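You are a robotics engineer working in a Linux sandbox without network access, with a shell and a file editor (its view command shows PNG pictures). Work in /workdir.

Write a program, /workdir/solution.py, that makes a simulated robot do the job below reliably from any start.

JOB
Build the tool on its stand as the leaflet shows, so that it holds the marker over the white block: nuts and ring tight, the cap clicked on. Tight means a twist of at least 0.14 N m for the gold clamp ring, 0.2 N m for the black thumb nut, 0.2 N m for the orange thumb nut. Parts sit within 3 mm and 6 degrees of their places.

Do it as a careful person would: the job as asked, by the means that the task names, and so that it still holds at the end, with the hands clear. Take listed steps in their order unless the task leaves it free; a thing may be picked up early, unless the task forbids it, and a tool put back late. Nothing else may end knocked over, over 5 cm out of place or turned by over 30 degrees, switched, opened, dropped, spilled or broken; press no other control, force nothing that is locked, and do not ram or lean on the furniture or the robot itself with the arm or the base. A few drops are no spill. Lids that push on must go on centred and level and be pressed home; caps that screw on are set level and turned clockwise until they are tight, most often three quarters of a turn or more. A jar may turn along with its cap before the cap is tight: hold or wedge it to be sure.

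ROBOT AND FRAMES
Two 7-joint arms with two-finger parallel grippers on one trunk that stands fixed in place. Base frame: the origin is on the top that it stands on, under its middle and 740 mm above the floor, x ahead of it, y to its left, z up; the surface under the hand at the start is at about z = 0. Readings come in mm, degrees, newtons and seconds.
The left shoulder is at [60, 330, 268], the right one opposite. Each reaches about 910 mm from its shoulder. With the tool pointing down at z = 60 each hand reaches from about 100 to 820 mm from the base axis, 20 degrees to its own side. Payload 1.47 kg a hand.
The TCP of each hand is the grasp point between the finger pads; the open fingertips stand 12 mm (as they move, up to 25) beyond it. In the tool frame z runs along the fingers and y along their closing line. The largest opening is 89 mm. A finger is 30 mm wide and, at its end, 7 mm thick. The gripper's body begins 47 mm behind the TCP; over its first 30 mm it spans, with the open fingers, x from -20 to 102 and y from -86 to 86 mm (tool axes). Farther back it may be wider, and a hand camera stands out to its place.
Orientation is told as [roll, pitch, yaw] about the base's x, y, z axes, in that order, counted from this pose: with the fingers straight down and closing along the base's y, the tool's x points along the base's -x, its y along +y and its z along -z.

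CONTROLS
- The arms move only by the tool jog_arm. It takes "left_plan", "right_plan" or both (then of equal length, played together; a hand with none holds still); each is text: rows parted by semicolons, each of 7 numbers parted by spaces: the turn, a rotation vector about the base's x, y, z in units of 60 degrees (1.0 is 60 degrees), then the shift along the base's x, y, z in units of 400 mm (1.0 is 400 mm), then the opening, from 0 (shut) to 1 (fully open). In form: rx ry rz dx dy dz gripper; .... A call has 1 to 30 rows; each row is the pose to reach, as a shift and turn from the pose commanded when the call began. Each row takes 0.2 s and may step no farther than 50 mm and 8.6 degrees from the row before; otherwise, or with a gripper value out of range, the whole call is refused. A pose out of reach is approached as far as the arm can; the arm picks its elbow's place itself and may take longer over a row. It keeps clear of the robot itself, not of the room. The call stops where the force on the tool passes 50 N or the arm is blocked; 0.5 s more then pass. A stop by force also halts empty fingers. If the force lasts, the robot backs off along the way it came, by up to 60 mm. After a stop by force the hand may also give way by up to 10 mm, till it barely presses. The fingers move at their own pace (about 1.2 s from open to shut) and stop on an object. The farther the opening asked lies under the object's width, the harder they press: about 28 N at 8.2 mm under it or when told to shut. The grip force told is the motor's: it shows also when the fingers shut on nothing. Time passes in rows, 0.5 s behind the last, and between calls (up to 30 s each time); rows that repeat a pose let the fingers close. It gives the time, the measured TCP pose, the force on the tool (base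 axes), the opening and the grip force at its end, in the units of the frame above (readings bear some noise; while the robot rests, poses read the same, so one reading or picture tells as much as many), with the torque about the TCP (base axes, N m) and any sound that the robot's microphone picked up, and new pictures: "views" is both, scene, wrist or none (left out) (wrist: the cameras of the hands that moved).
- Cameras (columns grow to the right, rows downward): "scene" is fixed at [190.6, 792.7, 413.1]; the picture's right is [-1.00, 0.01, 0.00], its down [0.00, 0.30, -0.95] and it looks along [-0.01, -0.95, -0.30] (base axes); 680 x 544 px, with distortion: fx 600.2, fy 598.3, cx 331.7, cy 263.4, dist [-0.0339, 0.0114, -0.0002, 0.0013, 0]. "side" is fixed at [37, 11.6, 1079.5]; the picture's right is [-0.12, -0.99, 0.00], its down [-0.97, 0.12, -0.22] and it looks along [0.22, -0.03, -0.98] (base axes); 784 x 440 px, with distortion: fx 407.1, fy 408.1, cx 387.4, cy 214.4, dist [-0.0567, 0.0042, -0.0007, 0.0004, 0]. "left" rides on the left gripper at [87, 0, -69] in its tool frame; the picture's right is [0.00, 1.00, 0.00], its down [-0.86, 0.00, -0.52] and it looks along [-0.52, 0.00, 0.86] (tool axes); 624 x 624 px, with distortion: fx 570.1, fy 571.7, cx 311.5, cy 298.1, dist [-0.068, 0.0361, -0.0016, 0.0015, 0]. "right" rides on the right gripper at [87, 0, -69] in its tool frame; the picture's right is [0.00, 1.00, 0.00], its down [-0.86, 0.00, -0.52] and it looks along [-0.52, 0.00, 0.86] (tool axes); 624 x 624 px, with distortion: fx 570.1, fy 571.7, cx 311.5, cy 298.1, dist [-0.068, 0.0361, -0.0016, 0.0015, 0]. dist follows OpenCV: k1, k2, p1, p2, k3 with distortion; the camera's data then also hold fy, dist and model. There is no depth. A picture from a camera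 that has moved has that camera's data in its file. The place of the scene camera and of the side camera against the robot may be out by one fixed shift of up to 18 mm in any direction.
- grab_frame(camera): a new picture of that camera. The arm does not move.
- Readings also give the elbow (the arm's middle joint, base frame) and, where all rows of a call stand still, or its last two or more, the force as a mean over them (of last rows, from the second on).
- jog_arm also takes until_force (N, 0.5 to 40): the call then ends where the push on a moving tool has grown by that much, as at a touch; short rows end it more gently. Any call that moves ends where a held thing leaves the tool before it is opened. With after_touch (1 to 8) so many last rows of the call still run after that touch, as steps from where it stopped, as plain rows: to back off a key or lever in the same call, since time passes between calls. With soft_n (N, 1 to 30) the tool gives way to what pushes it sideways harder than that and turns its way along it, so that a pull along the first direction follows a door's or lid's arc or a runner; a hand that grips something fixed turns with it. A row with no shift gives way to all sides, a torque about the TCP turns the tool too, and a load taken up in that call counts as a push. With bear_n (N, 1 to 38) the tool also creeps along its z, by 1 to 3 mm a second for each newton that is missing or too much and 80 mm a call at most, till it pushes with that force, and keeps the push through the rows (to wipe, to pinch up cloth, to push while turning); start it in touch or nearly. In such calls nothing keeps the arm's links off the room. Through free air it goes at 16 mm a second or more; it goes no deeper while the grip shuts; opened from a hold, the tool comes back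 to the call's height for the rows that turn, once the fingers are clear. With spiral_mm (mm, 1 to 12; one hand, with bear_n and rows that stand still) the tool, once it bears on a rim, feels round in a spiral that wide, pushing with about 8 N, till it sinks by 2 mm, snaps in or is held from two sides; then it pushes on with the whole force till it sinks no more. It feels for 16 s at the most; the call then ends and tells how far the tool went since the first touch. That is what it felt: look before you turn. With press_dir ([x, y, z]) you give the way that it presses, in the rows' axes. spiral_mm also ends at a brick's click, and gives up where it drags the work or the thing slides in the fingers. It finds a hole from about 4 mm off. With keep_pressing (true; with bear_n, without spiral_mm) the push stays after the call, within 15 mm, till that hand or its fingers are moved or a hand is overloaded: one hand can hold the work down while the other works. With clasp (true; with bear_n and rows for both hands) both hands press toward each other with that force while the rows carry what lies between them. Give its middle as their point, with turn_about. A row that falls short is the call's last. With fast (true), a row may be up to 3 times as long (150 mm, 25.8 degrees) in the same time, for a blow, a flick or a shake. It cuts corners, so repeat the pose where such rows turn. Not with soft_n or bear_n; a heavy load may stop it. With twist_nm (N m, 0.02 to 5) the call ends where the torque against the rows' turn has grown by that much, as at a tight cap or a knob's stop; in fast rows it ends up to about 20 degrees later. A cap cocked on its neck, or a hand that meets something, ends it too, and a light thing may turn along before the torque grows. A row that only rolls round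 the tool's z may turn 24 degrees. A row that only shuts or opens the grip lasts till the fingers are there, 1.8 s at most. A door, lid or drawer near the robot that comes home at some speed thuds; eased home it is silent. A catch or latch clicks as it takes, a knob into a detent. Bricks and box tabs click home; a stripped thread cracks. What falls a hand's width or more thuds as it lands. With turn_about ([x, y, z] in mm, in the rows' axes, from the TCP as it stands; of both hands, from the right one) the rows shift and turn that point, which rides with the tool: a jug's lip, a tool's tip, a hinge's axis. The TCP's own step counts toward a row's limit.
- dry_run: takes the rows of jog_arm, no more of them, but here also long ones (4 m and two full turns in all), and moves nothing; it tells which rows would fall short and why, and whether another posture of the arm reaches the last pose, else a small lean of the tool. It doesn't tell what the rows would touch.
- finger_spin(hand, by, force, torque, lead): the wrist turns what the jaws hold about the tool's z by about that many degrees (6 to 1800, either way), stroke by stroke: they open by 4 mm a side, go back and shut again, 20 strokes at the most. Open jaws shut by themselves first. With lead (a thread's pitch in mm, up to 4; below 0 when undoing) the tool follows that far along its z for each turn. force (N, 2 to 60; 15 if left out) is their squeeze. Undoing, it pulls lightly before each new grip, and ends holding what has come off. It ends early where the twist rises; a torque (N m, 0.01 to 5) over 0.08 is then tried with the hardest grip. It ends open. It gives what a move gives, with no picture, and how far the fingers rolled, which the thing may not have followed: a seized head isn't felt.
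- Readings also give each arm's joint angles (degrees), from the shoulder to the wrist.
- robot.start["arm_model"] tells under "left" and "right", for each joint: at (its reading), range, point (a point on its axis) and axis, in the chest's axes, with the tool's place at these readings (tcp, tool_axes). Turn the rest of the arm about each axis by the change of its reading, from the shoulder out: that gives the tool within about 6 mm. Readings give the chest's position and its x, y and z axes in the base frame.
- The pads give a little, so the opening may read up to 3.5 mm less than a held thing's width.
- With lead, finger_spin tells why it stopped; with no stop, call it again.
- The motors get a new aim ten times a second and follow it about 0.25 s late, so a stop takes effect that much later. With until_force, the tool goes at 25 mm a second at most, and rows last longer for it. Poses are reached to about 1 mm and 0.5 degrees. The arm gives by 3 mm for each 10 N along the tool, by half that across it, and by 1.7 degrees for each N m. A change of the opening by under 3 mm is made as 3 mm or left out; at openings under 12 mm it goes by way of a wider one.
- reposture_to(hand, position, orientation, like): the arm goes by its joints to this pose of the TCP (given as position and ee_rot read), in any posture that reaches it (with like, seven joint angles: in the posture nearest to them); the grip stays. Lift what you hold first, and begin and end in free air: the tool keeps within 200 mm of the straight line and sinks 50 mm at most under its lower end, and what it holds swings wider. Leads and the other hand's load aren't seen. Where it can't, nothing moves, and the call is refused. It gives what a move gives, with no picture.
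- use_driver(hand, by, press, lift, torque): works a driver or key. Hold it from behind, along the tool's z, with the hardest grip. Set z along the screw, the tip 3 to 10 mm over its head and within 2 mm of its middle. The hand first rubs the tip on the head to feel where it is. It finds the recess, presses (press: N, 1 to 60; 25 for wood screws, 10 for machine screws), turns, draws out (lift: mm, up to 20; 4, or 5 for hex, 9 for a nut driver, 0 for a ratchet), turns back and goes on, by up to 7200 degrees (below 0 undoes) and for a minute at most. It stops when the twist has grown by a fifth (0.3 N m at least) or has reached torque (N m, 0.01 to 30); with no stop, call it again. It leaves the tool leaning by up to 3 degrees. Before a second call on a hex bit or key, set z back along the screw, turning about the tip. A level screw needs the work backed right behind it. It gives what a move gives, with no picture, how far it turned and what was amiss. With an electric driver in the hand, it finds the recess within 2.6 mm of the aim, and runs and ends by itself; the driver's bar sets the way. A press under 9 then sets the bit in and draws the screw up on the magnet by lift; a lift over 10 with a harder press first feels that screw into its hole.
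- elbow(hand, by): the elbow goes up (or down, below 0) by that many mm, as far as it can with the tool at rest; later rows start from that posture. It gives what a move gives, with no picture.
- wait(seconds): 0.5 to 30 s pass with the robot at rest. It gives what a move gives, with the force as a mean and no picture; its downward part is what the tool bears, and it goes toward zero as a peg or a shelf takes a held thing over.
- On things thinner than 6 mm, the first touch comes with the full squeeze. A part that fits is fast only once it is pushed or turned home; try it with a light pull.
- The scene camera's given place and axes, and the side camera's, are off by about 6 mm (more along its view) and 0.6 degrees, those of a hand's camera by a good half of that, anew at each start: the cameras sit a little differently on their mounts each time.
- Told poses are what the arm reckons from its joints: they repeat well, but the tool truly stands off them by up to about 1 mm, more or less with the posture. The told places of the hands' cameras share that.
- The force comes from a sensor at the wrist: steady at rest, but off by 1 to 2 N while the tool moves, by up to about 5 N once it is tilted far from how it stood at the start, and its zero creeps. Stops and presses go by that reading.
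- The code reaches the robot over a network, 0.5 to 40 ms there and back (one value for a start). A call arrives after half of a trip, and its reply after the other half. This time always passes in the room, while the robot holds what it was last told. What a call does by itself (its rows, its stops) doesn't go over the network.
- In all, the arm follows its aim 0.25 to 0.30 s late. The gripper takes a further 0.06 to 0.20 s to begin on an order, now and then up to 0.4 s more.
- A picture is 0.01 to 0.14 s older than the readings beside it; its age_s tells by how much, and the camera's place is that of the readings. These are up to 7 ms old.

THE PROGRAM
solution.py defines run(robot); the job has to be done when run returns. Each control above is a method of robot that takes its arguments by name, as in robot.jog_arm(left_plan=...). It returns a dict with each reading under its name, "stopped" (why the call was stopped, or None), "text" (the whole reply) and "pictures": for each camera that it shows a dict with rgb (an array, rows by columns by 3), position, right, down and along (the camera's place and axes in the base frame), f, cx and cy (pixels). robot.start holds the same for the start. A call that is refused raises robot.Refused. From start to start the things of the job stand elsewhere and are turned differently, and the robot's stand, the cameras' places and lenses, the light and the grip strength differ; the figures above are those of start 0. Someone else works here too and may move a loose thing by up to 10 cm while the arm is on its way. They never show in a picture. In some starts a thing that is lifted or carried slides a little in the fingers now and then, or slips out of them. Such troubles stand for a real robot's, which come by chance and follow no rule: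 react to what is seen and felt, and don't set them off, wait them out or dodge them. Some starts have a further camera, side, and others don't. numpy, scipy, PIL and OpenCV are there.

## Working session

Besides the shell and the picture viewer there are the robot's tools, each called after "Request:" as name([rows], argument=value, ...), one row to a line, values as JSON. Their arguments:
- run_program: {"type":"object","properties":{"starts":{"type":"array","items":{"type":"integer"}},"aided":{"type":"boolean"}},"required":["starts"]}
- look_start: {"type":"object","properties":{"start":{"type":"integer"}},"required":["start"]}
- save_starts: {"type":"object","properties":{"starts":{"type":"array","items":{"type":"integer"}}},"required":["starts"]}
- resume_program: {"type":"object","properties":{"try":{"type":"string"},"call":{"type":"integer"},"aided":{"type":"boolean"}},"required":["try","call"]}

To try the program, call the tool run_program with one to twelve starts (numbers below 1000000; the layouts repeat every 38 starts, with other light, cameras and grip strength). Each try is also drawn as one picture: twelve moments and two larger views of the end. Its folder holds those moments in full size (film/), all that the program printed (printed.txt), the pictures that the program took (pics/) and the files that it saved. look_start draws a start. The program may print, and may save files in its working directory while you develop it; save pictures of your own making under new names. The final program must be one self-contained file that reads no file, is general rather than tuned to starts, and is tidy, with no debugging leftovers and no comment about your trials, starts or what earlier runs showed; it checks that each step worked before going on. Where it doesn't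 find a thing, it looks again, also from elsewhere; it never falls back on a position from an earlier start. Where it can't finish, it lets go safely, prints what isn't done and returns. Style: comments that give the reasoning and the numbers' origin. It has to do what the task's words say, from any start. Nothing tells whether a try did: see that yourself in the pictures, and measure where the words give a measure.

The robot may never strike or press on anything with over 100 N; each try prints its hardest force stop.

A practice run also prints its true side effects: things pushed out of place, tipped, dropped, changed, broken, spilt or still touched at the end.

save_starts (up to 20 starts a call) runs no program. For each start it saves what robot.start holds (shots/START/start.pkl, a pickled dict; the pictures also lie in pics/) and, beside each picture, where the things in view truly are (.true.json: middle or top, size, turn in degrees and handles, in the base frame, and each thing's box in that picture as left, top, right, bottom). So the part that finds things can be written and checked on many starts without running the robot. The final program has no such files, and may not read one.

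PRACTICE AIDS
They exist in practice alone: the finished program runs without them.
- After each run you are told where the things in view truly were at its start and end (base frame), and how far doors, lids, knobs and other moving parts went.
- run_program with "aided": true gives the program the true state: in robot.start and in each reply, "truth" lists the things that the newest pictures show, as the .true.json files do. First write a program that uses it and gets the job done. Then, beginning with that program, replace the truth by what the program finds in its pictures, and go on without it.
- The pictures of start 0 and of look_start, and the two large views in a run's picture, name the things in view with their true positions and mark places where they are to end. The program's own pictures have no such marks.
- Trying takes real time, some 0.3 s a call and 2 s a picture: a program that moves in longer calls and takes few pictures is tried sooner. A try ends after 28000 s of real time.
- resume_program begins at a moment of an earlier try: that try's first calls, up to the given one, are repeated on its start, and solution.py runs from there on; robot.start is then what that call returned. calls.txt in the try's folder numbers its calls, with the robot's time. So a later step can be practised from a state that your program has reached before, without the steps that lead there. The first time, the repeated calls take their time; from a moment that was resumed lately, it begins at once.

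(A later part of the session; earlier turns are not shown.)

```bash
cd /workdir; cat src/g_plan.py src/i_run.py
```

```text
# ---------------------------------------------------------------- choosing grips

# The plain ways to hold a standing part: where along it, the fingertips' height over its
# base, the hand's yaws in its frame, and its width between the pads.
Grip = collections.namedtuple("Grip", "x tips yaws width")
ACROSS, SQUARE, ANY = (0, 180), (0, 90, 180, 270), tuple(range(0, 360, 15))
GRIPS = {"mount": [Grip(0, 2.5, ANY, 55.6)],
         "block": [Grip(x, 12, ACROSS, 54) for x in (0, -14, 14)],
         "post": [Grip(0, 48, SQUARE, 24.9)],
         "body": [Grip(18, 22, (0,), 17.7)],            # the strut, over the middle of its mass
         "black nut": [Grip(0, 7, (0,), 25.8)],
         "orange nut": [Grip(0, 6, (0,), 25.8)],
         "ring": [Grip(0, 6, (0,), 27.5)],
         "carriage": [Grip(-21, 18, ACROSS, 47.7)],     # high, so that the palm stays over the rods and the stud
         "plate": [Grip(0, 3, ACROSS, 48), Grip(0, 3, (90, 270), 44)],
         "rod": [Grip(x, 70, (0,), 6) for x in (-7, 7)],            # off the pads' middle, to clear the column
         "spring": [Grip(x, 18, (0,), 10.4) for x in (-6, 6)],
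         "marker": [Grip(0, 72, (0,), 12.2)],
         "cap": [Grip(0, 24, ACROSS, 15.4)]}            # beside its clip
# A part that has fallen over is pinched at a slant, somewhere on this stretch of its axis.
WAISTS = {"post": (0, 75), "rod": (3, 92), "spring": (0, 34), "marker": (42, 97), "cap": (0, 47),
          "black nut": (5, 14.3), "orange nut": (5, 14.3), "ring": (0.5, 14.5)}

APPROACH = 115.0    # from this far back the camera has the part near the middle of its picture
RELEASE = 8.0       # the fingers let go by 4 mm a side
VIEW_GAP = 40.0     # with this much air under it, a held part doesn't hide its place from the camera
EASY = 5.5          # a plan that costs more has a joint near its end or a finger close to something
RELAY = 4.0         # the cost of putting a part down and taking it up anew

# A way to take a part. start is the part's pose, hold its pose in the tool frame, and pitch the tool's
# slant against its axis (above 0 the camera rises). With grazing, the fingertips go down to the floor.
Pick = collections.namedtuple("Pick", "cost start hold width pitch grazing hand opening", defaults=(False, None, None))


def hold_of(grip, yaw, pitch=0.0):
    """The part's pose in the tool frame. A leaning pad keeps its low corner at the fingertips' height, near the part's middle."""
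    tips = tool_pose((grip.x, 0, grip.tips + 15.5 * abs(np.sin(np.radians(pitch)))), yaw, pitch)
    return inverse(tips @ pose(x=6 * np.sign(pitch), z=-fingertip(grip.width)))


def floor_under(shape, T):
    return max(carry(T, shape.skin)[:, 2].min(), 0)


def plain_grips(kind, start, pitches):
    """Groups of picks; those of a group differ only in the side from which a round part is taken."""
    for (rank, grip), pitch in itertools.product(enumerate(GRIPS[kind]), pitches):
        for yaw in grip.yaws:
            yield [Pick(0.2 * rank + abs(pitch) / 10 + (kind == "cap" and spin != 0), start @ pose(yaw=spin),
                        hold_of(grip, yaw, pitch), grip.width, pitch) for spin in (ANY if kind in ROUND else (0,))]


def pinches(kind, start, pitches):
    """Groups of picks across a fallen part's axis, with the tool at most 62 degrees off the upright.

    The pads reach 12 mm past the axis, or 5, or down to 1 mm over the floor. The longer the
    stretch of the axis between them (the bite), the less the part can swivel.
    """
    width, (low, high), floor = GRIPS[kind][0].width, WAISTS[kind], floor_under(SHAPES[kind], start)
    pads, tip, axis = hand_boxes(width)[:2], fingertip(width), np.outer(np.arange(low, high, 0.5), (0, 0, 1))
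    ends = [start, start @ pose(z=low + high, pitch=180)] if kind in EITHER_END else [start]
    starts = [end @ pose(yaw=spin) for end in ends for spin in range(0, 360, 90 if kind == "post" else 30)]
    for pitch, share in itertools.product(pitches, (0.5,) if kind in DISCS else (0.2, 0.5, 0.8)):
        slant, group = tool_pose((0, 0, low + share * (high - low)), 0, pitch), []
        for at in starts:
            _, askew, upward = (at @ slant)[2, :3]
            for deepest in (12, 5) if upward < -0.47 and abs(askew) < 0.6 else ():
                options = []
                for x in (0, -5, 5, -10, 10):
                    T = at @ slant @ pose(x=x, z=-tip)
                    room = (lowest(pads, T) - floor - 1) / -upward
                    hold = inverse(backed(T, -min(room, deepest))) @ at
                    across, _, along = carry(hold, axis).T
                    bite = ((np.abs(across) < 14.5) & (along < tip - 1) & (along > tip - 40)).sum() / 2
                    cost = (4 * (1 + upward) + 2 * abs(askew) + (20 - min(bite, 20)) / 10 + abs(share - 0.5)
                            + abs(x) / 50 + (deepest < 12))
                    options += [Pick(cost, at, hold, width, pitch, room < deepest)] * bool(bite >= 4.5)
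                group += sorted(options, key=lambda pick: pick.cost)[:1]
        yield group


def crowding(gap):
    """The cost of passing this close to something; 3 mm is what the errors of sight and arm may take."""
    return np.inf if gap < 1.5 else 4 * (1 - min(gap, 20) / 20) ** 2 + 6 * (gap < 3)


def room_cost(around, shape, start, hold, opening):
    """The cost of the tight places when the tool comes in along its z to a part, and leaves with it."""
    T, boxes = start @ inverse(hold), hand_boxes(opening)
    if (lowest(boxes[:2], T) < around.floor + 0.5 or lowest(boxes[4:], T) < around.floor + 4
            or box_gap(swept(boxes, APPROACH), inverse(hold), shape.skin) < 2):
        return np.inf
    return crowding(min(around.gap(swept(boxes, APPROACH), T), around.gap(shape.bounds, backed(T, 0.7 * APPROACH) @ hold)))


def way_in(around, T):
    """The cost and the posture for coming in to a tool pose along its z."""
    return around.posture([backed(T, APPROACH), T])


def picks(hand, thing, start, seating):
    """The best pick of each group that this hand can make, cheapest first.

    For seating the part at once, a screw must be held along its axis, and the camera must stay high enough
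    to see the place. What stands in the rack has to be drawn out along its axis.
    """
    kind = thing.kind
    if tilt_of(start) < 25:
        groups = plain_grips(kind, start, (0,) if seating or start is thing.pose and thing.base else (0, -15, 15, -30, 30, -45, 45))
    elif kind in WAISTS and not (seating and kind in DISCS):
        groups = pinches(kind, start, range(-15, 91, 15) if seating else range(-165, 181, 15))
    else:
        return []
    around = Surroundings(hand, [thing], later=True, floor=floor_under(thing.shape, start))
    found, strains = [], {}
    for group in groups:
        best = Pick(np.inf, None, None, None, None)
        for pick, (spare, penalty) in itertools.product(sorted(group, key=lambda pick: pick.cost), ((16, 0), (9, 1))):
            T = pick.start @ inverse(pick.hold)
            way, cost = T[:3, :3].round(3).tobytes(), pick.cost + penalty + hand.distrust(T)
            if cost + strains.get(way, 0) < best.cost:
                cost += room_cost(around, thing.shape, pick.start, pick.hold, pick.width + spare)
                if cost < best.cost and way not in strains:
                    strains[way] = way_in(around, T)[0]
                if cost + strains.get(way, 0) < best.cost:
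                    best = pick._replace(cost=cost + strains[way], hand=hand, opening=pick.width + spare)
        found += [best] * bool(best.hand)
    return sorted(found, key=lambda pick: pick.cost)


def best_seat(around, step, hold, opening):
    """The cheapest of the step's yaws for a part held like this, as (cost, yaw, posture above the place)."""
    options, boxes = [(np.inf, None, None)], hand_boxes(opening)
    for yaw in step.yaws:
        seat = step.seat(yaw)
        T = shifted(seat, z=step.fall) @ inverse(hold)
        stops = [T] + [turned(T, swing, seat[:3, 3]) for swing in ((30, -30) if step.torque else ())]
        gap = min(lowest(boxes, T), *(around.gap(boxes, P) for P in stops + [shifted(T, z=step.entry / 2)]))
        # A place is known closely, so less room will do. The leaflet has the cap's clip at yaw 0.
        cost = crowding(gap + 2) / 2 + around.hand.distrust(T) + (step.kind == "cap") * abs(wrap(yaw)) / 90
        if gap > 1 and cost < min(option[0] for option in options):
            strain, joints = around.posture([shifted(T, z=step.entry + VIEW_GAP)] + stops)
            options.append((cost + strain, yaw, joints))
    return min(options, key=lambda option: option[0])


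def free_spot(pick, thing, will_do):
    """A pose on the table in which this pick can leave the part, and which will do for going on; or None.

    Upright is best; a disc rights itself from 15 degrees. Else the part is laid on its side.
    """
    hand, shape, kind = pick.hand, thing.shape, thing.kind
    around = Surroundings(hand, [thing], later=True)
    x0, y0 = hand.cell.stand.pose[:2, 3]
    spots = np.array([(x, y) for x in np.arange(180, x0 + 240, 20) for y in y0 + np.arange(-420, 421, 20)])
    room = cKDTree(around.points[around.points[:, 2] < 220, :2]).query(spots)[0] - shape.radius
    # Best is a spot with room round it, near the stand, and about 420 mm from this shoulder.
    cost = room.clip(max=90) / -25 + norm(spots - (x0, y0)) / 300 + np.abs(norm(spots - hand.arm.shoulder[:2]) - 420) / 150
    chosen = []
    for spot in spots[room > 10][np.argsort(cost[room > 10])]:
        if len(chosen) < 8 and all(norm(spot - other) > 70 for other in chosen):
            chosen.append(spot)
    for tilt in [0] * (kind not in ("rod", "marker")) + [-15, 15] * (kind in DISCS) + [-90, 90] * (kind in WAISTS):
        rest = centred(shape, pose(pitch=tilt), np.zeros(3))
        rest = shifted(rest, z=-carry(rest, shape.skin)[:, 2].min())
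        fall = max(1 - lowest(hand_boxes(pick.opening)[:2], rest @ inverse(pick.hold)), 0)
        if abs(pick.pitch + tilt) > 62 or fall > (6 if tilt or kind in DISCS else 1):
            continue
        for spot in chosen:
            options = []
            for T in (pose(*spot, 0, yaw) @ rest for yaw in range(0, 360, 30)):
                cost = room_cost(around, shape, shifted(T, z=fall), pick.hold, pick.opening)
                options.append((cost + way_in(around, T @ inverse(pick.hold))[0] if cost < EASY else cost, T))
            for cost, T in sorted(options, key=lambda option: option[0])[:3]:
                if cost < EASY and will_do(come_to_rest(shape, T)):
                    return T
    return None


def come_to_rest(shape, T):
    """The pose of a part that is let go on the table a little off the upright."""
    return pose(*(carry(T, shape.middle)[:2] - shape.middle[:2]), 0, yaw_of(T)) if 1 < tilt_of(T) < 25 and not shape.middle[:2].any() else T


def plan(cell, step, starts, relays=2):
    """The best way to begin a step with one of the (thing, pose) starts, as (cost, thing, pick, spot).

    With a spot, the part is first moved there: away from its neighbours, to the other hand, or to turn it over.
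    """
    best = np.inf, None, None, None
    for (thing, start), hand in itertools.product(starts, cell.hands):
        around = Surroundings(hand, [thing], later=True)
        for pick in picks(hand, thing, start, seating=True):
            cost = pick.cost + abs(pick.pitch) / 60
            if cost < best[0]:
                cost += best_seat(around, step, pick.hold, pick.width + RELEASE)[0]
                best = min(best, (cost, thing, pick, None), key=lambda option: option[0])
    if best[0] < EASY or not relays:
        return best
    options = sorted(((thing, pick) for (thing, start), hand in itertools.product(starts, cell.hands)
                      for pick in picks(hand, thing, start, seating=False)), key=lambda option: option[1].cost)
    for further in range(relays):
        for thing, pick in options[:24]:
            cost = pick.cost + RELAY * (further + 1)
            if cost < best[0]:
                spot = free_spot(pick, thing, lambda T: plan(cell, step, [(thing, T)], further)[0] < 2 * EASY * (further + 1))
                if spot is not None:
                    return cost, thing, pick, spot
    return best


# ---------------------------------------------------------------- the job

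class Step:
    """One part's place: a point and some yaws in the frame of the part that an earlier step has put on.

    rims are the heights over the seat at which the part may catch on its way down. It is let go
    at the height rest, from where it is screwed or pressed home; or it falls the last bit.
    """

    def __init__(self, kind, base, place, yaws, rims, rest=0.0, fall=0.0, torque=0.0, presses=()):
        self.kind, self.base, self.place, self.yaws, self.rims = kind, base, place, yaws, rims
        self.rest, self.fall, self.torque, self.presses = rest, fall, torque, presses
        self.entry = max(rims)
        self.thing = None       # the part, once it is on
        self.tried = None       # the hand and its pose at the last try
        self.turned = 0.0       # how far a nut has been run down
        self.begun = 0          # how many replies had come before this step
        self.truing = None      # what true_up is to do after it

    def seat(self, yaw):
        return self.base.thing.pose @ pose(*self.place, yaw)

    def true_pose(self):
        """The place if no part had any play."""
        return self.base.true_pose() @ pose(*self.place) if self.base else self.thing.pose

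    def undo(self):
        """The part is not on its place after all."""
        self.thing.placed, self.thing.lost, self.thing.base, self.thing = False, True, None, None


BODY_AT = STUDS[0] - BAR_HOLES[0]
CARRIAGE_AT = ROD_HOLE[0] - CARRIAGE_HOLES
MARKER_AT = BODY_AT + CARRIAGE_AT + HOLDER


def leaflet(stand):
    """The steps in the leaflet's order. The heights follow from the parts' sizes and the depths of their holes."""
    base = Step("stand", None, None, None, [0])
    base.thing = stand
    body = Step("body", base, (BODY_AT, 0, PLATE_TOP + 75), (0,), [20])
    nuts = [Step("black nut", base, (x, 0, 100.8), ANY, [6.2], rest=6.2, torque=0.2) for x in STUDS]
    carriage = Step("carriage", body, (CARRIAGE_AT, 0, 23.8), (0,), [75])
    marker = Step("marker", carriage, (HOLDER, 0, -29), ANY, [65, 28], presses=[6])
    ring = Step("ring", carriage, (HOLDER, 0, 30), ANY, [63], rest=2.5, torque=0.14)
    nuts[1].truing = body, body, [inverse(tool_pose((COLUMN_STUD, 0, 94), yaw)) for yaw in ACROSS], 24
    ring.truing = carriage, ring, [hold_of(GRIPS["ring"][0], 0)], GRIPS["ring"][0].width
    rod_places = [(ROD_HOLE[0], side * ROD_HOLE[1]) for side in (-1, 1)]
    return [Step("mount", base, (PEG, 0, PLATE_TOP), ACROSS, [6]),
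            Step("block", base, (PEG, 0, PLATE_TOP + 24.3), (0,), [9.5]),
            *(Step("post", base, (x, 0, PLATE_TOP), SQUARE, [STUD_TOP - PLATE_TOP]) for x in STUDS),
            body,
            *nuts,
            *(Step("rod", body, (*place, 4), ANY, [20], presses=[8]) for place in rod_places),
            carriage,
            *(Step("spring", body, (*place, 53.5), ANY, [45], fall=10) for place in rod_places),
            Step("plate", body, (COLUMN_STUD + 11, 0, 88.8), (0,), [19.2, 10]),
            Step("orange nut", body, (COLUMN_STUD, 0, 100.7), ANY, [6.6], rest=6.6, torque=0.2),
            marker,
            ring,
            Step("cap", marker, (0, 0, 99.5), ANY, [22.5], rest=4, presses=[20, 27, 34])]


def recover(cell):
    """After trouble: get out of any tight place, and put a load back where it was taken."""
    for hand in cell.hands:
        for _ in range(3):
            try:
                if hand.way_out and hand.load:
                    hand.leave()
                elif hand.way_out:
                    let_go(hand, max(hand.opening, hand.width + RELEASE * (hand.opening == 0)))
                if hand.load:
                    set_down(hand, hand.pick.start)
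                break
            except Trouble as why:
                print(why)


def do_step(cell, step):
    """Put a part on and make it fast. A part may slip or be moved at any time, so the step gets ten tries."""
    step.begun = len(cell.sounds)
    for _ in range(10):
        for thing in cell.things:
            if thing.lost:
                find(cell, thing)
        step.tried = None
        try:
            if not step.thing:
                install(fetch(cell, step), step)
            if step.torque:
                tighten(cell, step)
            if step.presses:
                press_home(cell, step)
            else:
                check(cell, step)
            if step.truing:
                true_up(cell, *step.truing)
            return
        except Trouble as why:
            print(why)
            if step.tried and "slipped" not in str(why):
                step.tried[0].failures.append(step.tried[1])
            recover(cell)
    raise Trouble(f"the {step.kind} could not be put on")


def run(robot):
    cell, left = Cell(robot), None
    try:
        Survey(cell).run()
        left = leaflet(cell.stand)
        while left:
            do_step(cell, left[0])
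            left.pop(0)
        print("The tool is built.")
    except Trouble as why:
        print(f"Giving up, as {why}. Not done:", ", ".join(step.kind for step in left) if left else "all")
    for hand in cell.hands:
        try:
            cell.make_way(hand)
        except Trouble as why:
            print(why)
```

```bash
cd /workdir; cat src/h_job.py
```

```text
# ---------------------------------------------------------------- taking a part and putting it down

SHINY = ("rod", "spring")       # their glints mislead a close fit
CLOSE = (10, 6, 4, 3, 2, 2)     # reaches for a fit from close by
UP = (0.0, 0.0, 1.0)


def measure_hold(hand, view):
    """Follow the load's sliding in the fingers. The model's own errors drop out, as only the change counts.

    One picture hardly tells down from aside, and a part slides the way that it is pulled; so
    down is tried first, and any other way must fit clearly better.
    """
    thing = hand.load
    if hand.seen is not None:
        T, support = max((fit(view, thing.shape, shifted(view.tool @ hand.seen, z=-slide), (0.1, 0.1, 3, 0.3, 0.3, 0.3))
                          for slide in (0, 3, 6)), key=lambda f: f[1])
        free, free_support = fit(view, thing.shape, T, (1.5, 0.5, 0.1, 0.3, 1, 1), CLOSE, axes=view.tool)
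        if max(support, free_support) > 0.35:
            seen = inverse(view.tool) @ (free if free_support > support + 0.05 else T)
            hand.hold, hand.seen = seen @ inverse(hand.seen) @ hand.hold, seen
    thing.pose = view.tool @ hand.hold


def come_in(pick, thing):
    """Bring the open fingers round a part. It is measured from afar, and again with the fingertips just over it."""
    hand, cell = pick.hand, pick.hand.cell
    T = pick.start @ inverse(pick.hold)
    hand.travel(backed(T, APPROACH), way_in(Surroundings(hand, [thing], later=True), T)[1], opening=pick.opening)
    hand.enter(-T[:3, 2])
    just_over = fingertip(pick.opening) - carry(pick.hold, thing.shape.skin)[:, 2].min() + 6
    for least in (0.5, 0.3)[:1 if thing.base else 2]:
        relocate(cell, hand.look(), thing, least)
        if not alike(thing.pose, pick.start, 10, 10):
            raise Trouble(f"the {thing.kind} has moved")
        T = thing.pose @ inverse(pick.hold)
        hand.move(backed(T, just_over))
    if hand.feel([shifted(T, z=3 * pick.grazing)], 8):
        raise Trouble(f"the fingers met something on the way to the {thing.kind}")
    if pick.grazing:
        # The floor is felt, as a millimetre matters here. The fingertips come forward as they shut.
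        touched = hand.feel([shifted(T, z=-4)], 3, step=0.7)
        hand.move(shifted(hand.aim, z=0.7 + max(fingertip(pick.width) - fingertip(pick.opening), 0)) if touched else T)
        thing.pose = shifted(thing.pose, z=hand.pose[2, 3] - T[2, 3])


def take(pick, thing):
    hand = pick.hand
    hand.cell.make_way(hand)
    hand.pick, thing.pose = pick, pick.start
    come_in(pick, thing)
    hand.set_fingers(0)
    if not -4.5 < hand.width - pick.width < 3:
        thing.lost = True
        raise Trouble(f"the fingers closed to {hand.width:.0f} mm on the {thing.kind}")
    # The pads have centred the part and turned it square, and it still rests where it did.
    hand.pick = pick._replace(start=thing.pose)
    hand.load, hand.held, hand.hold, hand.seen = thing, hand.width, inverse(hand.pose) @ thing.pose, None
    hand.hold[1, 3] = pick.hold[1, 3]
    if thing.kind not in SHINY:
        view = hand.look()
        lean = 0.01 if min(tilt_of(thing.pose) % 90, -tilt_of(thing.pose) % 90) < 0.1 and not thing.base else 2
        T, support = fit(view, thing.shape, view.tool @ hand.hold, (1, 1, 0.01, lean, lean, 1), CLOSE)
        hand.hold = inverse(view.tool) @ T if support > 0.4 else hand.hold
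        T, support = fit(view, thing.shape, view.tool @ hand.hold, (1.5, 0.5, 0.1, 0.3, 1, 1), axes=view.tool)
        hand.seen = inverse(view.tool) @ T if support > 0.4 else None
    hand.leave()


def let_go(hand, opening, farther=0.0):
    hand.load = None
    hand.set_fingers(opening)
    hand.leave(farther)


def set_down(hand, spot):
    """Leave the load at a pose, on the table or where it was taken; a touch tells when it is down."""
    thing = hand.load
    T = shifted(spot @ inverse(hand.hold), z=max(1 - lowest(hand_boxes(hand.width)[:2], spot @ inverse(hand.hold)), 0))
    hand.travel(backed(T, APPROACH), way_in(Surroundings(hand, later=True), T)[1])
    hand.enter(-T[:3, 2])
    before = hand.hold
    measure_hold(hand, hand.look())
    T = T @ before @ inverse(hand.hold)
    over = shifted(T, z=6)
    hand.move(backed(over, 40))
    if not hand.feel([over], 6):
        hand.feel([shifted(T, z=-5)], 3, step=1)
    thing.pose = come_to_rest(thing.shape, shifted(spot, *(hand.pose @ hand.hold - spot)[:2, 3]))
    thing.lost = hand.pose[2, 3] > T[2, 3] + 8
    let_go(hand, hand.pick.opening)


def fetch(cell, step):
    """Get a part for the step into a hand that can seat it. Returns that hand."""
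    for _ in range(4):
        _, thing, pick, spot = plan(cell, step, [(t, t.pose) for t in cell.all_of(step.kind) if not t.placed])
        if pick is None:
            break
        pick.hand.failures.append(pick.start @ inverse(pick.hold))      # in case this comes to nothing
        take(pick, thing)
        if spot is None:
            return pick.hand
        thing.base = None
        set_down(pick.hand, spot)
        if thing.lost:
            find(cell, thing)
    raise Trouble(f"no way to take the {step.kind}")


# ---------------------------------------------------------------- working at the stand

def measure_work(cell, view, part):
    """Measure the stand with all that is on it, which takes out the arm's own error in this posture.

    Heights are better known than seen. The part that matters next has some play of its
    own, so it is then measured by itself.
    """
    stand, work = cell.stand, [t for t in cell.known() if t.placed]
    cell.move(stand, fit(view, stand.shape, stand.pose, (1.5, 1.5, 0.01, 0.01, 0.01, 0.3), (8, 5, 3, 2),
                         cell.solids(without=[stand] + work), riders=[(t.shape, t.pose) for t in work if t.kind != "spring"])[0])
    if part is not stand:
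        cell.move(part, fit(view, part.shape, part.pose, (0.5, 0.5, 0.01, 0.05, 0.05, 0.01 if part.kind in ROUND else 0.5),
                            (8, 5, 3, 2), cell.solids(without=[part]))[0])


def go_over(hands, step, holds, opening):
    """Bring the best of the hands over the step's place, and look. Returns the hand, its hold, the yaw and the view."""
    options = [(*best_seat(Surroundings(hand, [step.thing], later=True), step, hold, opening), hand, hold)
               for hand in hands for hold in holds]
    # A hand that is parked has a long way to come.
    _, yaw, joints, hand, hold = min(options, key=lambda o: o[0] + norm(o[3].pose[:2, 3] - step.seat(0)[:2, 3]) / 250)
    if yaw is None:
        raise Trouble(f"no room for a hand at the place of the {step.kind}")
    T = shifted(step.seat(yaw), z=step.fall) @ inverse(hold)
    step.tried = hand, T
    hand.cell.make_way(hand)
    hand.travel(shifted(T, z=step.entry + VIEW_GAP), joints, opening=None if hand.load else opening)
    hand.enter(UP)
    return hand, hold, yaw, hand.look()


def height_over(hand, seat):
    return (inverse(seat) @ hand.pose @ hand.hold)[2, 3]


def lower(hand, step, seat):
    """Slide the load down its guide until it rests. Where it catches on a rim, feel round for the hole;
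    where it sticks on the way, let the guide draw the hand into line."""
    def at(height):
        return seat @ pose(z=height) @ inverse(hand.hold)

    rest = step.rest + step.fall
    hand.move(at(step.entry + 10))
    for attempt in range(5):
        # A stop comes 0.3 s late, so the rows are short wherever a touch is likely.
        heights = np.arange(rest - (0 if step.fall else 5), height_over(hand, seat) - 1, 1.25)[::-1]
        heights = [h for h in heights if min(abs(h - mark) for mark in (*step.rims, rest)) <= 5]
        if heights:
            hand.feel([at(h) for h in heights], 6, step=40)
        # A rod or spring may have slid unseen in the fingers.
        if height_over(hand, seat) < rest + (7 if step.kind in SHINY else 2.5):
            return
        height = height_over(hand, seat)
        measure_hold(hand, hand.look())
        if any(abs(height - rim) < 5 for rim in step.rims):
            hand.bear(10, 2, spiral_mm=4 + attempt)
        else:
            hand.bear(10, 4, soft_n=2)
        seat = shifted(seat, *(hand.pose @ hand.hold - seat)[:2, 3])
    raise Trouble(f"the {step.kind} does not go in")


def swing(hand, T, thing):
    """Room to roll the hand about an upright tool pose: the turn to the start of a stroke, and the stroke (degrees)."""
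    around, boxes = Surroundings(hand, [thing]), swept(hand_boxes(GRIPS[thing.kind][0].width + RELEASE), 10)
    least, ends = min(around.gap(boxes, T) - 0.5, 4), []
    for way in (-5, 5):
        turn = 0
        while (abs(turn) < 180 and abs(hand.joints[6] - turn - way) < 168
               and around.gap(boxes, turned(T, turn + way, T[:3, 3])) >= least):
            turn += way
        ends.append(turn)
    stroke = min(ends[1] - ends[0], 180)
    if stroke < 20:
        raise Trouble(f"no room to turn the {thing.kind}")
    return np.clip(stroke / 2, ends[0] + stroke, ends[1]), stroke


def regrip(hand, angle, width, T):
    """Open, roll back by the angle to the tool pose T, and grip again."""
    count = int(np.ceil(abs(angle) / 23))
    rows = [hand.aim] + [hand.aim @ pose(yaw=-angle * k / count) for k in range(1, count + 1)] + [T]
    hand.jog([(P, width + RELEASE) for P in rows] + [(T, 0)])


def start_thread(hand, step, seat):
    """Set a nut on its thread and turn it under a light push, until a pull no longer lifts it."""
    begin, stroke = swing(hand, seat @ inverse(hand.hold), hand.load)
    seat = turned(seat, begin, seat[:3, 3])
    lower(hand, step, seat)
    for attempt in range(5):
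        hand.roll(stroke, 12, bear_n=5)
        # The first 3 mm only take the push off; the next 3 pull with about 5 N.
        level = hand.pose[2, 3]
        hand.jog([(shifted(hand.aim, z=1.5 * k), 0) for k in (1, 2, 3, 4, 4)])
        holds = hand.pose[2, 3] < level + 1.3
        hand.jog([(shifted(hand.aim, z=-3), 0)] * 2)
        if holds:
            step.turned = stroke
            return
        if attempt % 2:
            hand.bear(8, 2, spiral_mm=3)
        regrip(hand, stroke, hand.held, hand.aim @ pose(yaw=-stroke))
    raise Trouble(f"the {step.kind} does not take its thread")


def install(hand, step):
    """Put the load on its place and let go."""
    cell, thing, base = hand.cell, hand.load, step.base.thing
    opening = hand.pick.width + RELEASE
    _, _, yaw, view = go_over([hand], step, [hand.hold], opening)
    measure_hold(hand, view)
    measure_work(cell, view, base)
    (start_thread if step.torque else lower)(hand, step, step.seat(yaw))
    thing.pose, thing.base, thing.placed = step.seat(0 if thing.kind in ROUND else yaw), base, True
    step.thing = thing
    let_go(hand, opening, 20)


def reach(cell, step, holds, opening, part=None):
    """Bring an empty hand over a part that is on its place. Returns the hand and the tool pose for the hold."""
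    hand, hold, yaw, view = go_over(cell.hands, step, holds, opening)
    measure_work(cell, view, part or step.base.thing)
    return hand, step.thing.pose @ pose(yaw=yaw) @ inverse(hold)


def enclose(hand, T):
    """Go down to T with open fingers."""
    hand.move(shifted(T, z=25))
    if hand.feel([T], 8):
        raise Trouble("the fingers met something at the stand")


def tighten(cell, step):
    """Run a nut down stroke by stroke; once it is snug, go on by 3 degrees at a time and read the twist at rest.

    The threads advance 1 mm a turn. The twist is taken to 1.6 times what is asked, or to 1.25 times if the pads slip.
    """
    thing, grip = step.thing, GRIPS[step.kind][0]
    hand, T = reach(cell, step, [hold_of(grip, 0)], grip.width + RELEASE)
    begin, stroke = swing(hand, T, thing)
    T = turned(T, begin, T[:3, 3])
    enclose(hand, shifted(T, z=max(step.rest - step.turned / 360, 0)))
    zero, first, snug = hand.reading("torque")[2], hand.joints[6], False
    while step.turned < 360 * (step.rest + 4):
        regrip(hand, hand.joints[6] - first, grip.width, shifted(T, z=max(step.rest - step.turned / 360, 0)))
        if abs(hand.width - grip.width) > 4:
            step.undo()
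            raise Trouble(f"the {step.kind} is not on its thread")
        if snug:
            twists = [0]
            while twists[-1] < 1.6 * step.torque and 3 * len(twists) <= min(stroke, 60):
                hand.roll(3, 1.5)
                twists.append(hand.reading("torque")[2] - zero)
            if twists[-1] >= 1.6 * step.torque or min(twists[-4:]) >= 1.25 * step.torque:
                let_go(hand, grip.width + RELEASE, 20)
                return
            snug = twists[-1] > 0.06
        else:       # fast while it surely has 2 mm left to go
            snug = hand.roll(stroke, 24 if step.turned + stroke < 360 * (step.rest - 2) else 8, twist_nm=0.1)
        step.turned += hand.joints[6] - first
    step.turned = 360 * step.rest
    raise Trouble(f"the {step.kind} does not get tight")


def press_home(cell, step):
    """Press on a slender part's top with shut fingers; the height at which it stops tells that it is in.

    The cap is pressed harder and harder until it is heard to snap on.
    """
    top = step.thing.shape.bounds[:, 1, 2].max()
    hand, T = reach(cell, step, [inverse(tool_pose((0, 0, top + fingertip(0)), 0))], 0)
    if not hand.feel([shifted(T, z=12)], 5, step=5):
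        hand.feel([shifted(T, z=-6)], 4, step=1)
    for force in step.presses if -5 < hand.pose[2, 3] - T[2, 3] < 15 else ():
        if not any("snap" in sound for sound in cell.sounds[step.begun:]):
            hand.bear(force, 8)
    height = hand.pose[2, 3] - T[2, 3]
    hand.leave()
    if abs(height) > 3:
        step.undo()
        raise Trouble(f"the top of the {step.kind} is {height:.0f} mm off")
    if step.kind == "cap" and not any("snap" in sound for sound in cell.sounds[step.begun:]):
        raise Trouble("the cap has not clicked")


def sits(cell, step, view):
    """Whether a picture shows the part on its place."""
    thing = step.thing
    measure_work(cell, view, step.base.thing)
    if step.kind == "spring":
        return polish([Clues(view, [], "spring", thing.middle)], thing.shape, thing.pose, STANDING, (1, 0.7))[0] > 0.15
    T, support = fit(view, thing.shape, thing.pose, (0.5, 0.5, 3, 2, 2, 2), CLOSE, cell.solids(without=[thing]))
    return support > 0.45 and norm(carry(T, thing.shape.middle) - thing.middle) < 3


def check(cell, step):
    """Look at the part from where the hand is; if that leaves a doubt, from three more sides."""
    hand = step.tried[0]
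    if not (sits(cell, step, hand.look()) or any(sits(cell, step, view) for view in look_round([hand], step.thing.middle))):
        step.undo()
        raise Trouble(f"the {step.kind} does not show on its place")


def true_up(cell, step, handle, holds, width):
    """Tightening drags the step's part round within its play, which takes the marker aside by up to 3 mm.
    Grip it by the handle and shift it back, with some slack for the give of the arm."""
    slack, aside = 3.0 if handle is step else 0.7, cell.stand.pose[:3, 1]
    for _ in range(4):
        hand, T = reach(cell, handle, holds, width + RELEASE, step.thing)
        true = step.true_pose()
        marker = carry(inverse(true) @ cell.stand.pose, (MARKER_AT, 0, 0))
        error = (carry(true, marker) - carry(step.thing.pose, marker)) @ aside
        if abs(error) < 0.9:
            break
        enclose(hand, T)
        hand.set_fingers(0)
        # The body's column is 0.6 as far from the studs as the marker is.
        shift = error * (0.6 if handle is step else 1) + np.sign(error) * slack
        hand.jog([(P, 0) for P in hand.rows([shifted(hand.aim, *shift * aside)], 1)])
        let_go(hand, width + RELEASE)
    if hand.way_out:
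        hand.leave()
```

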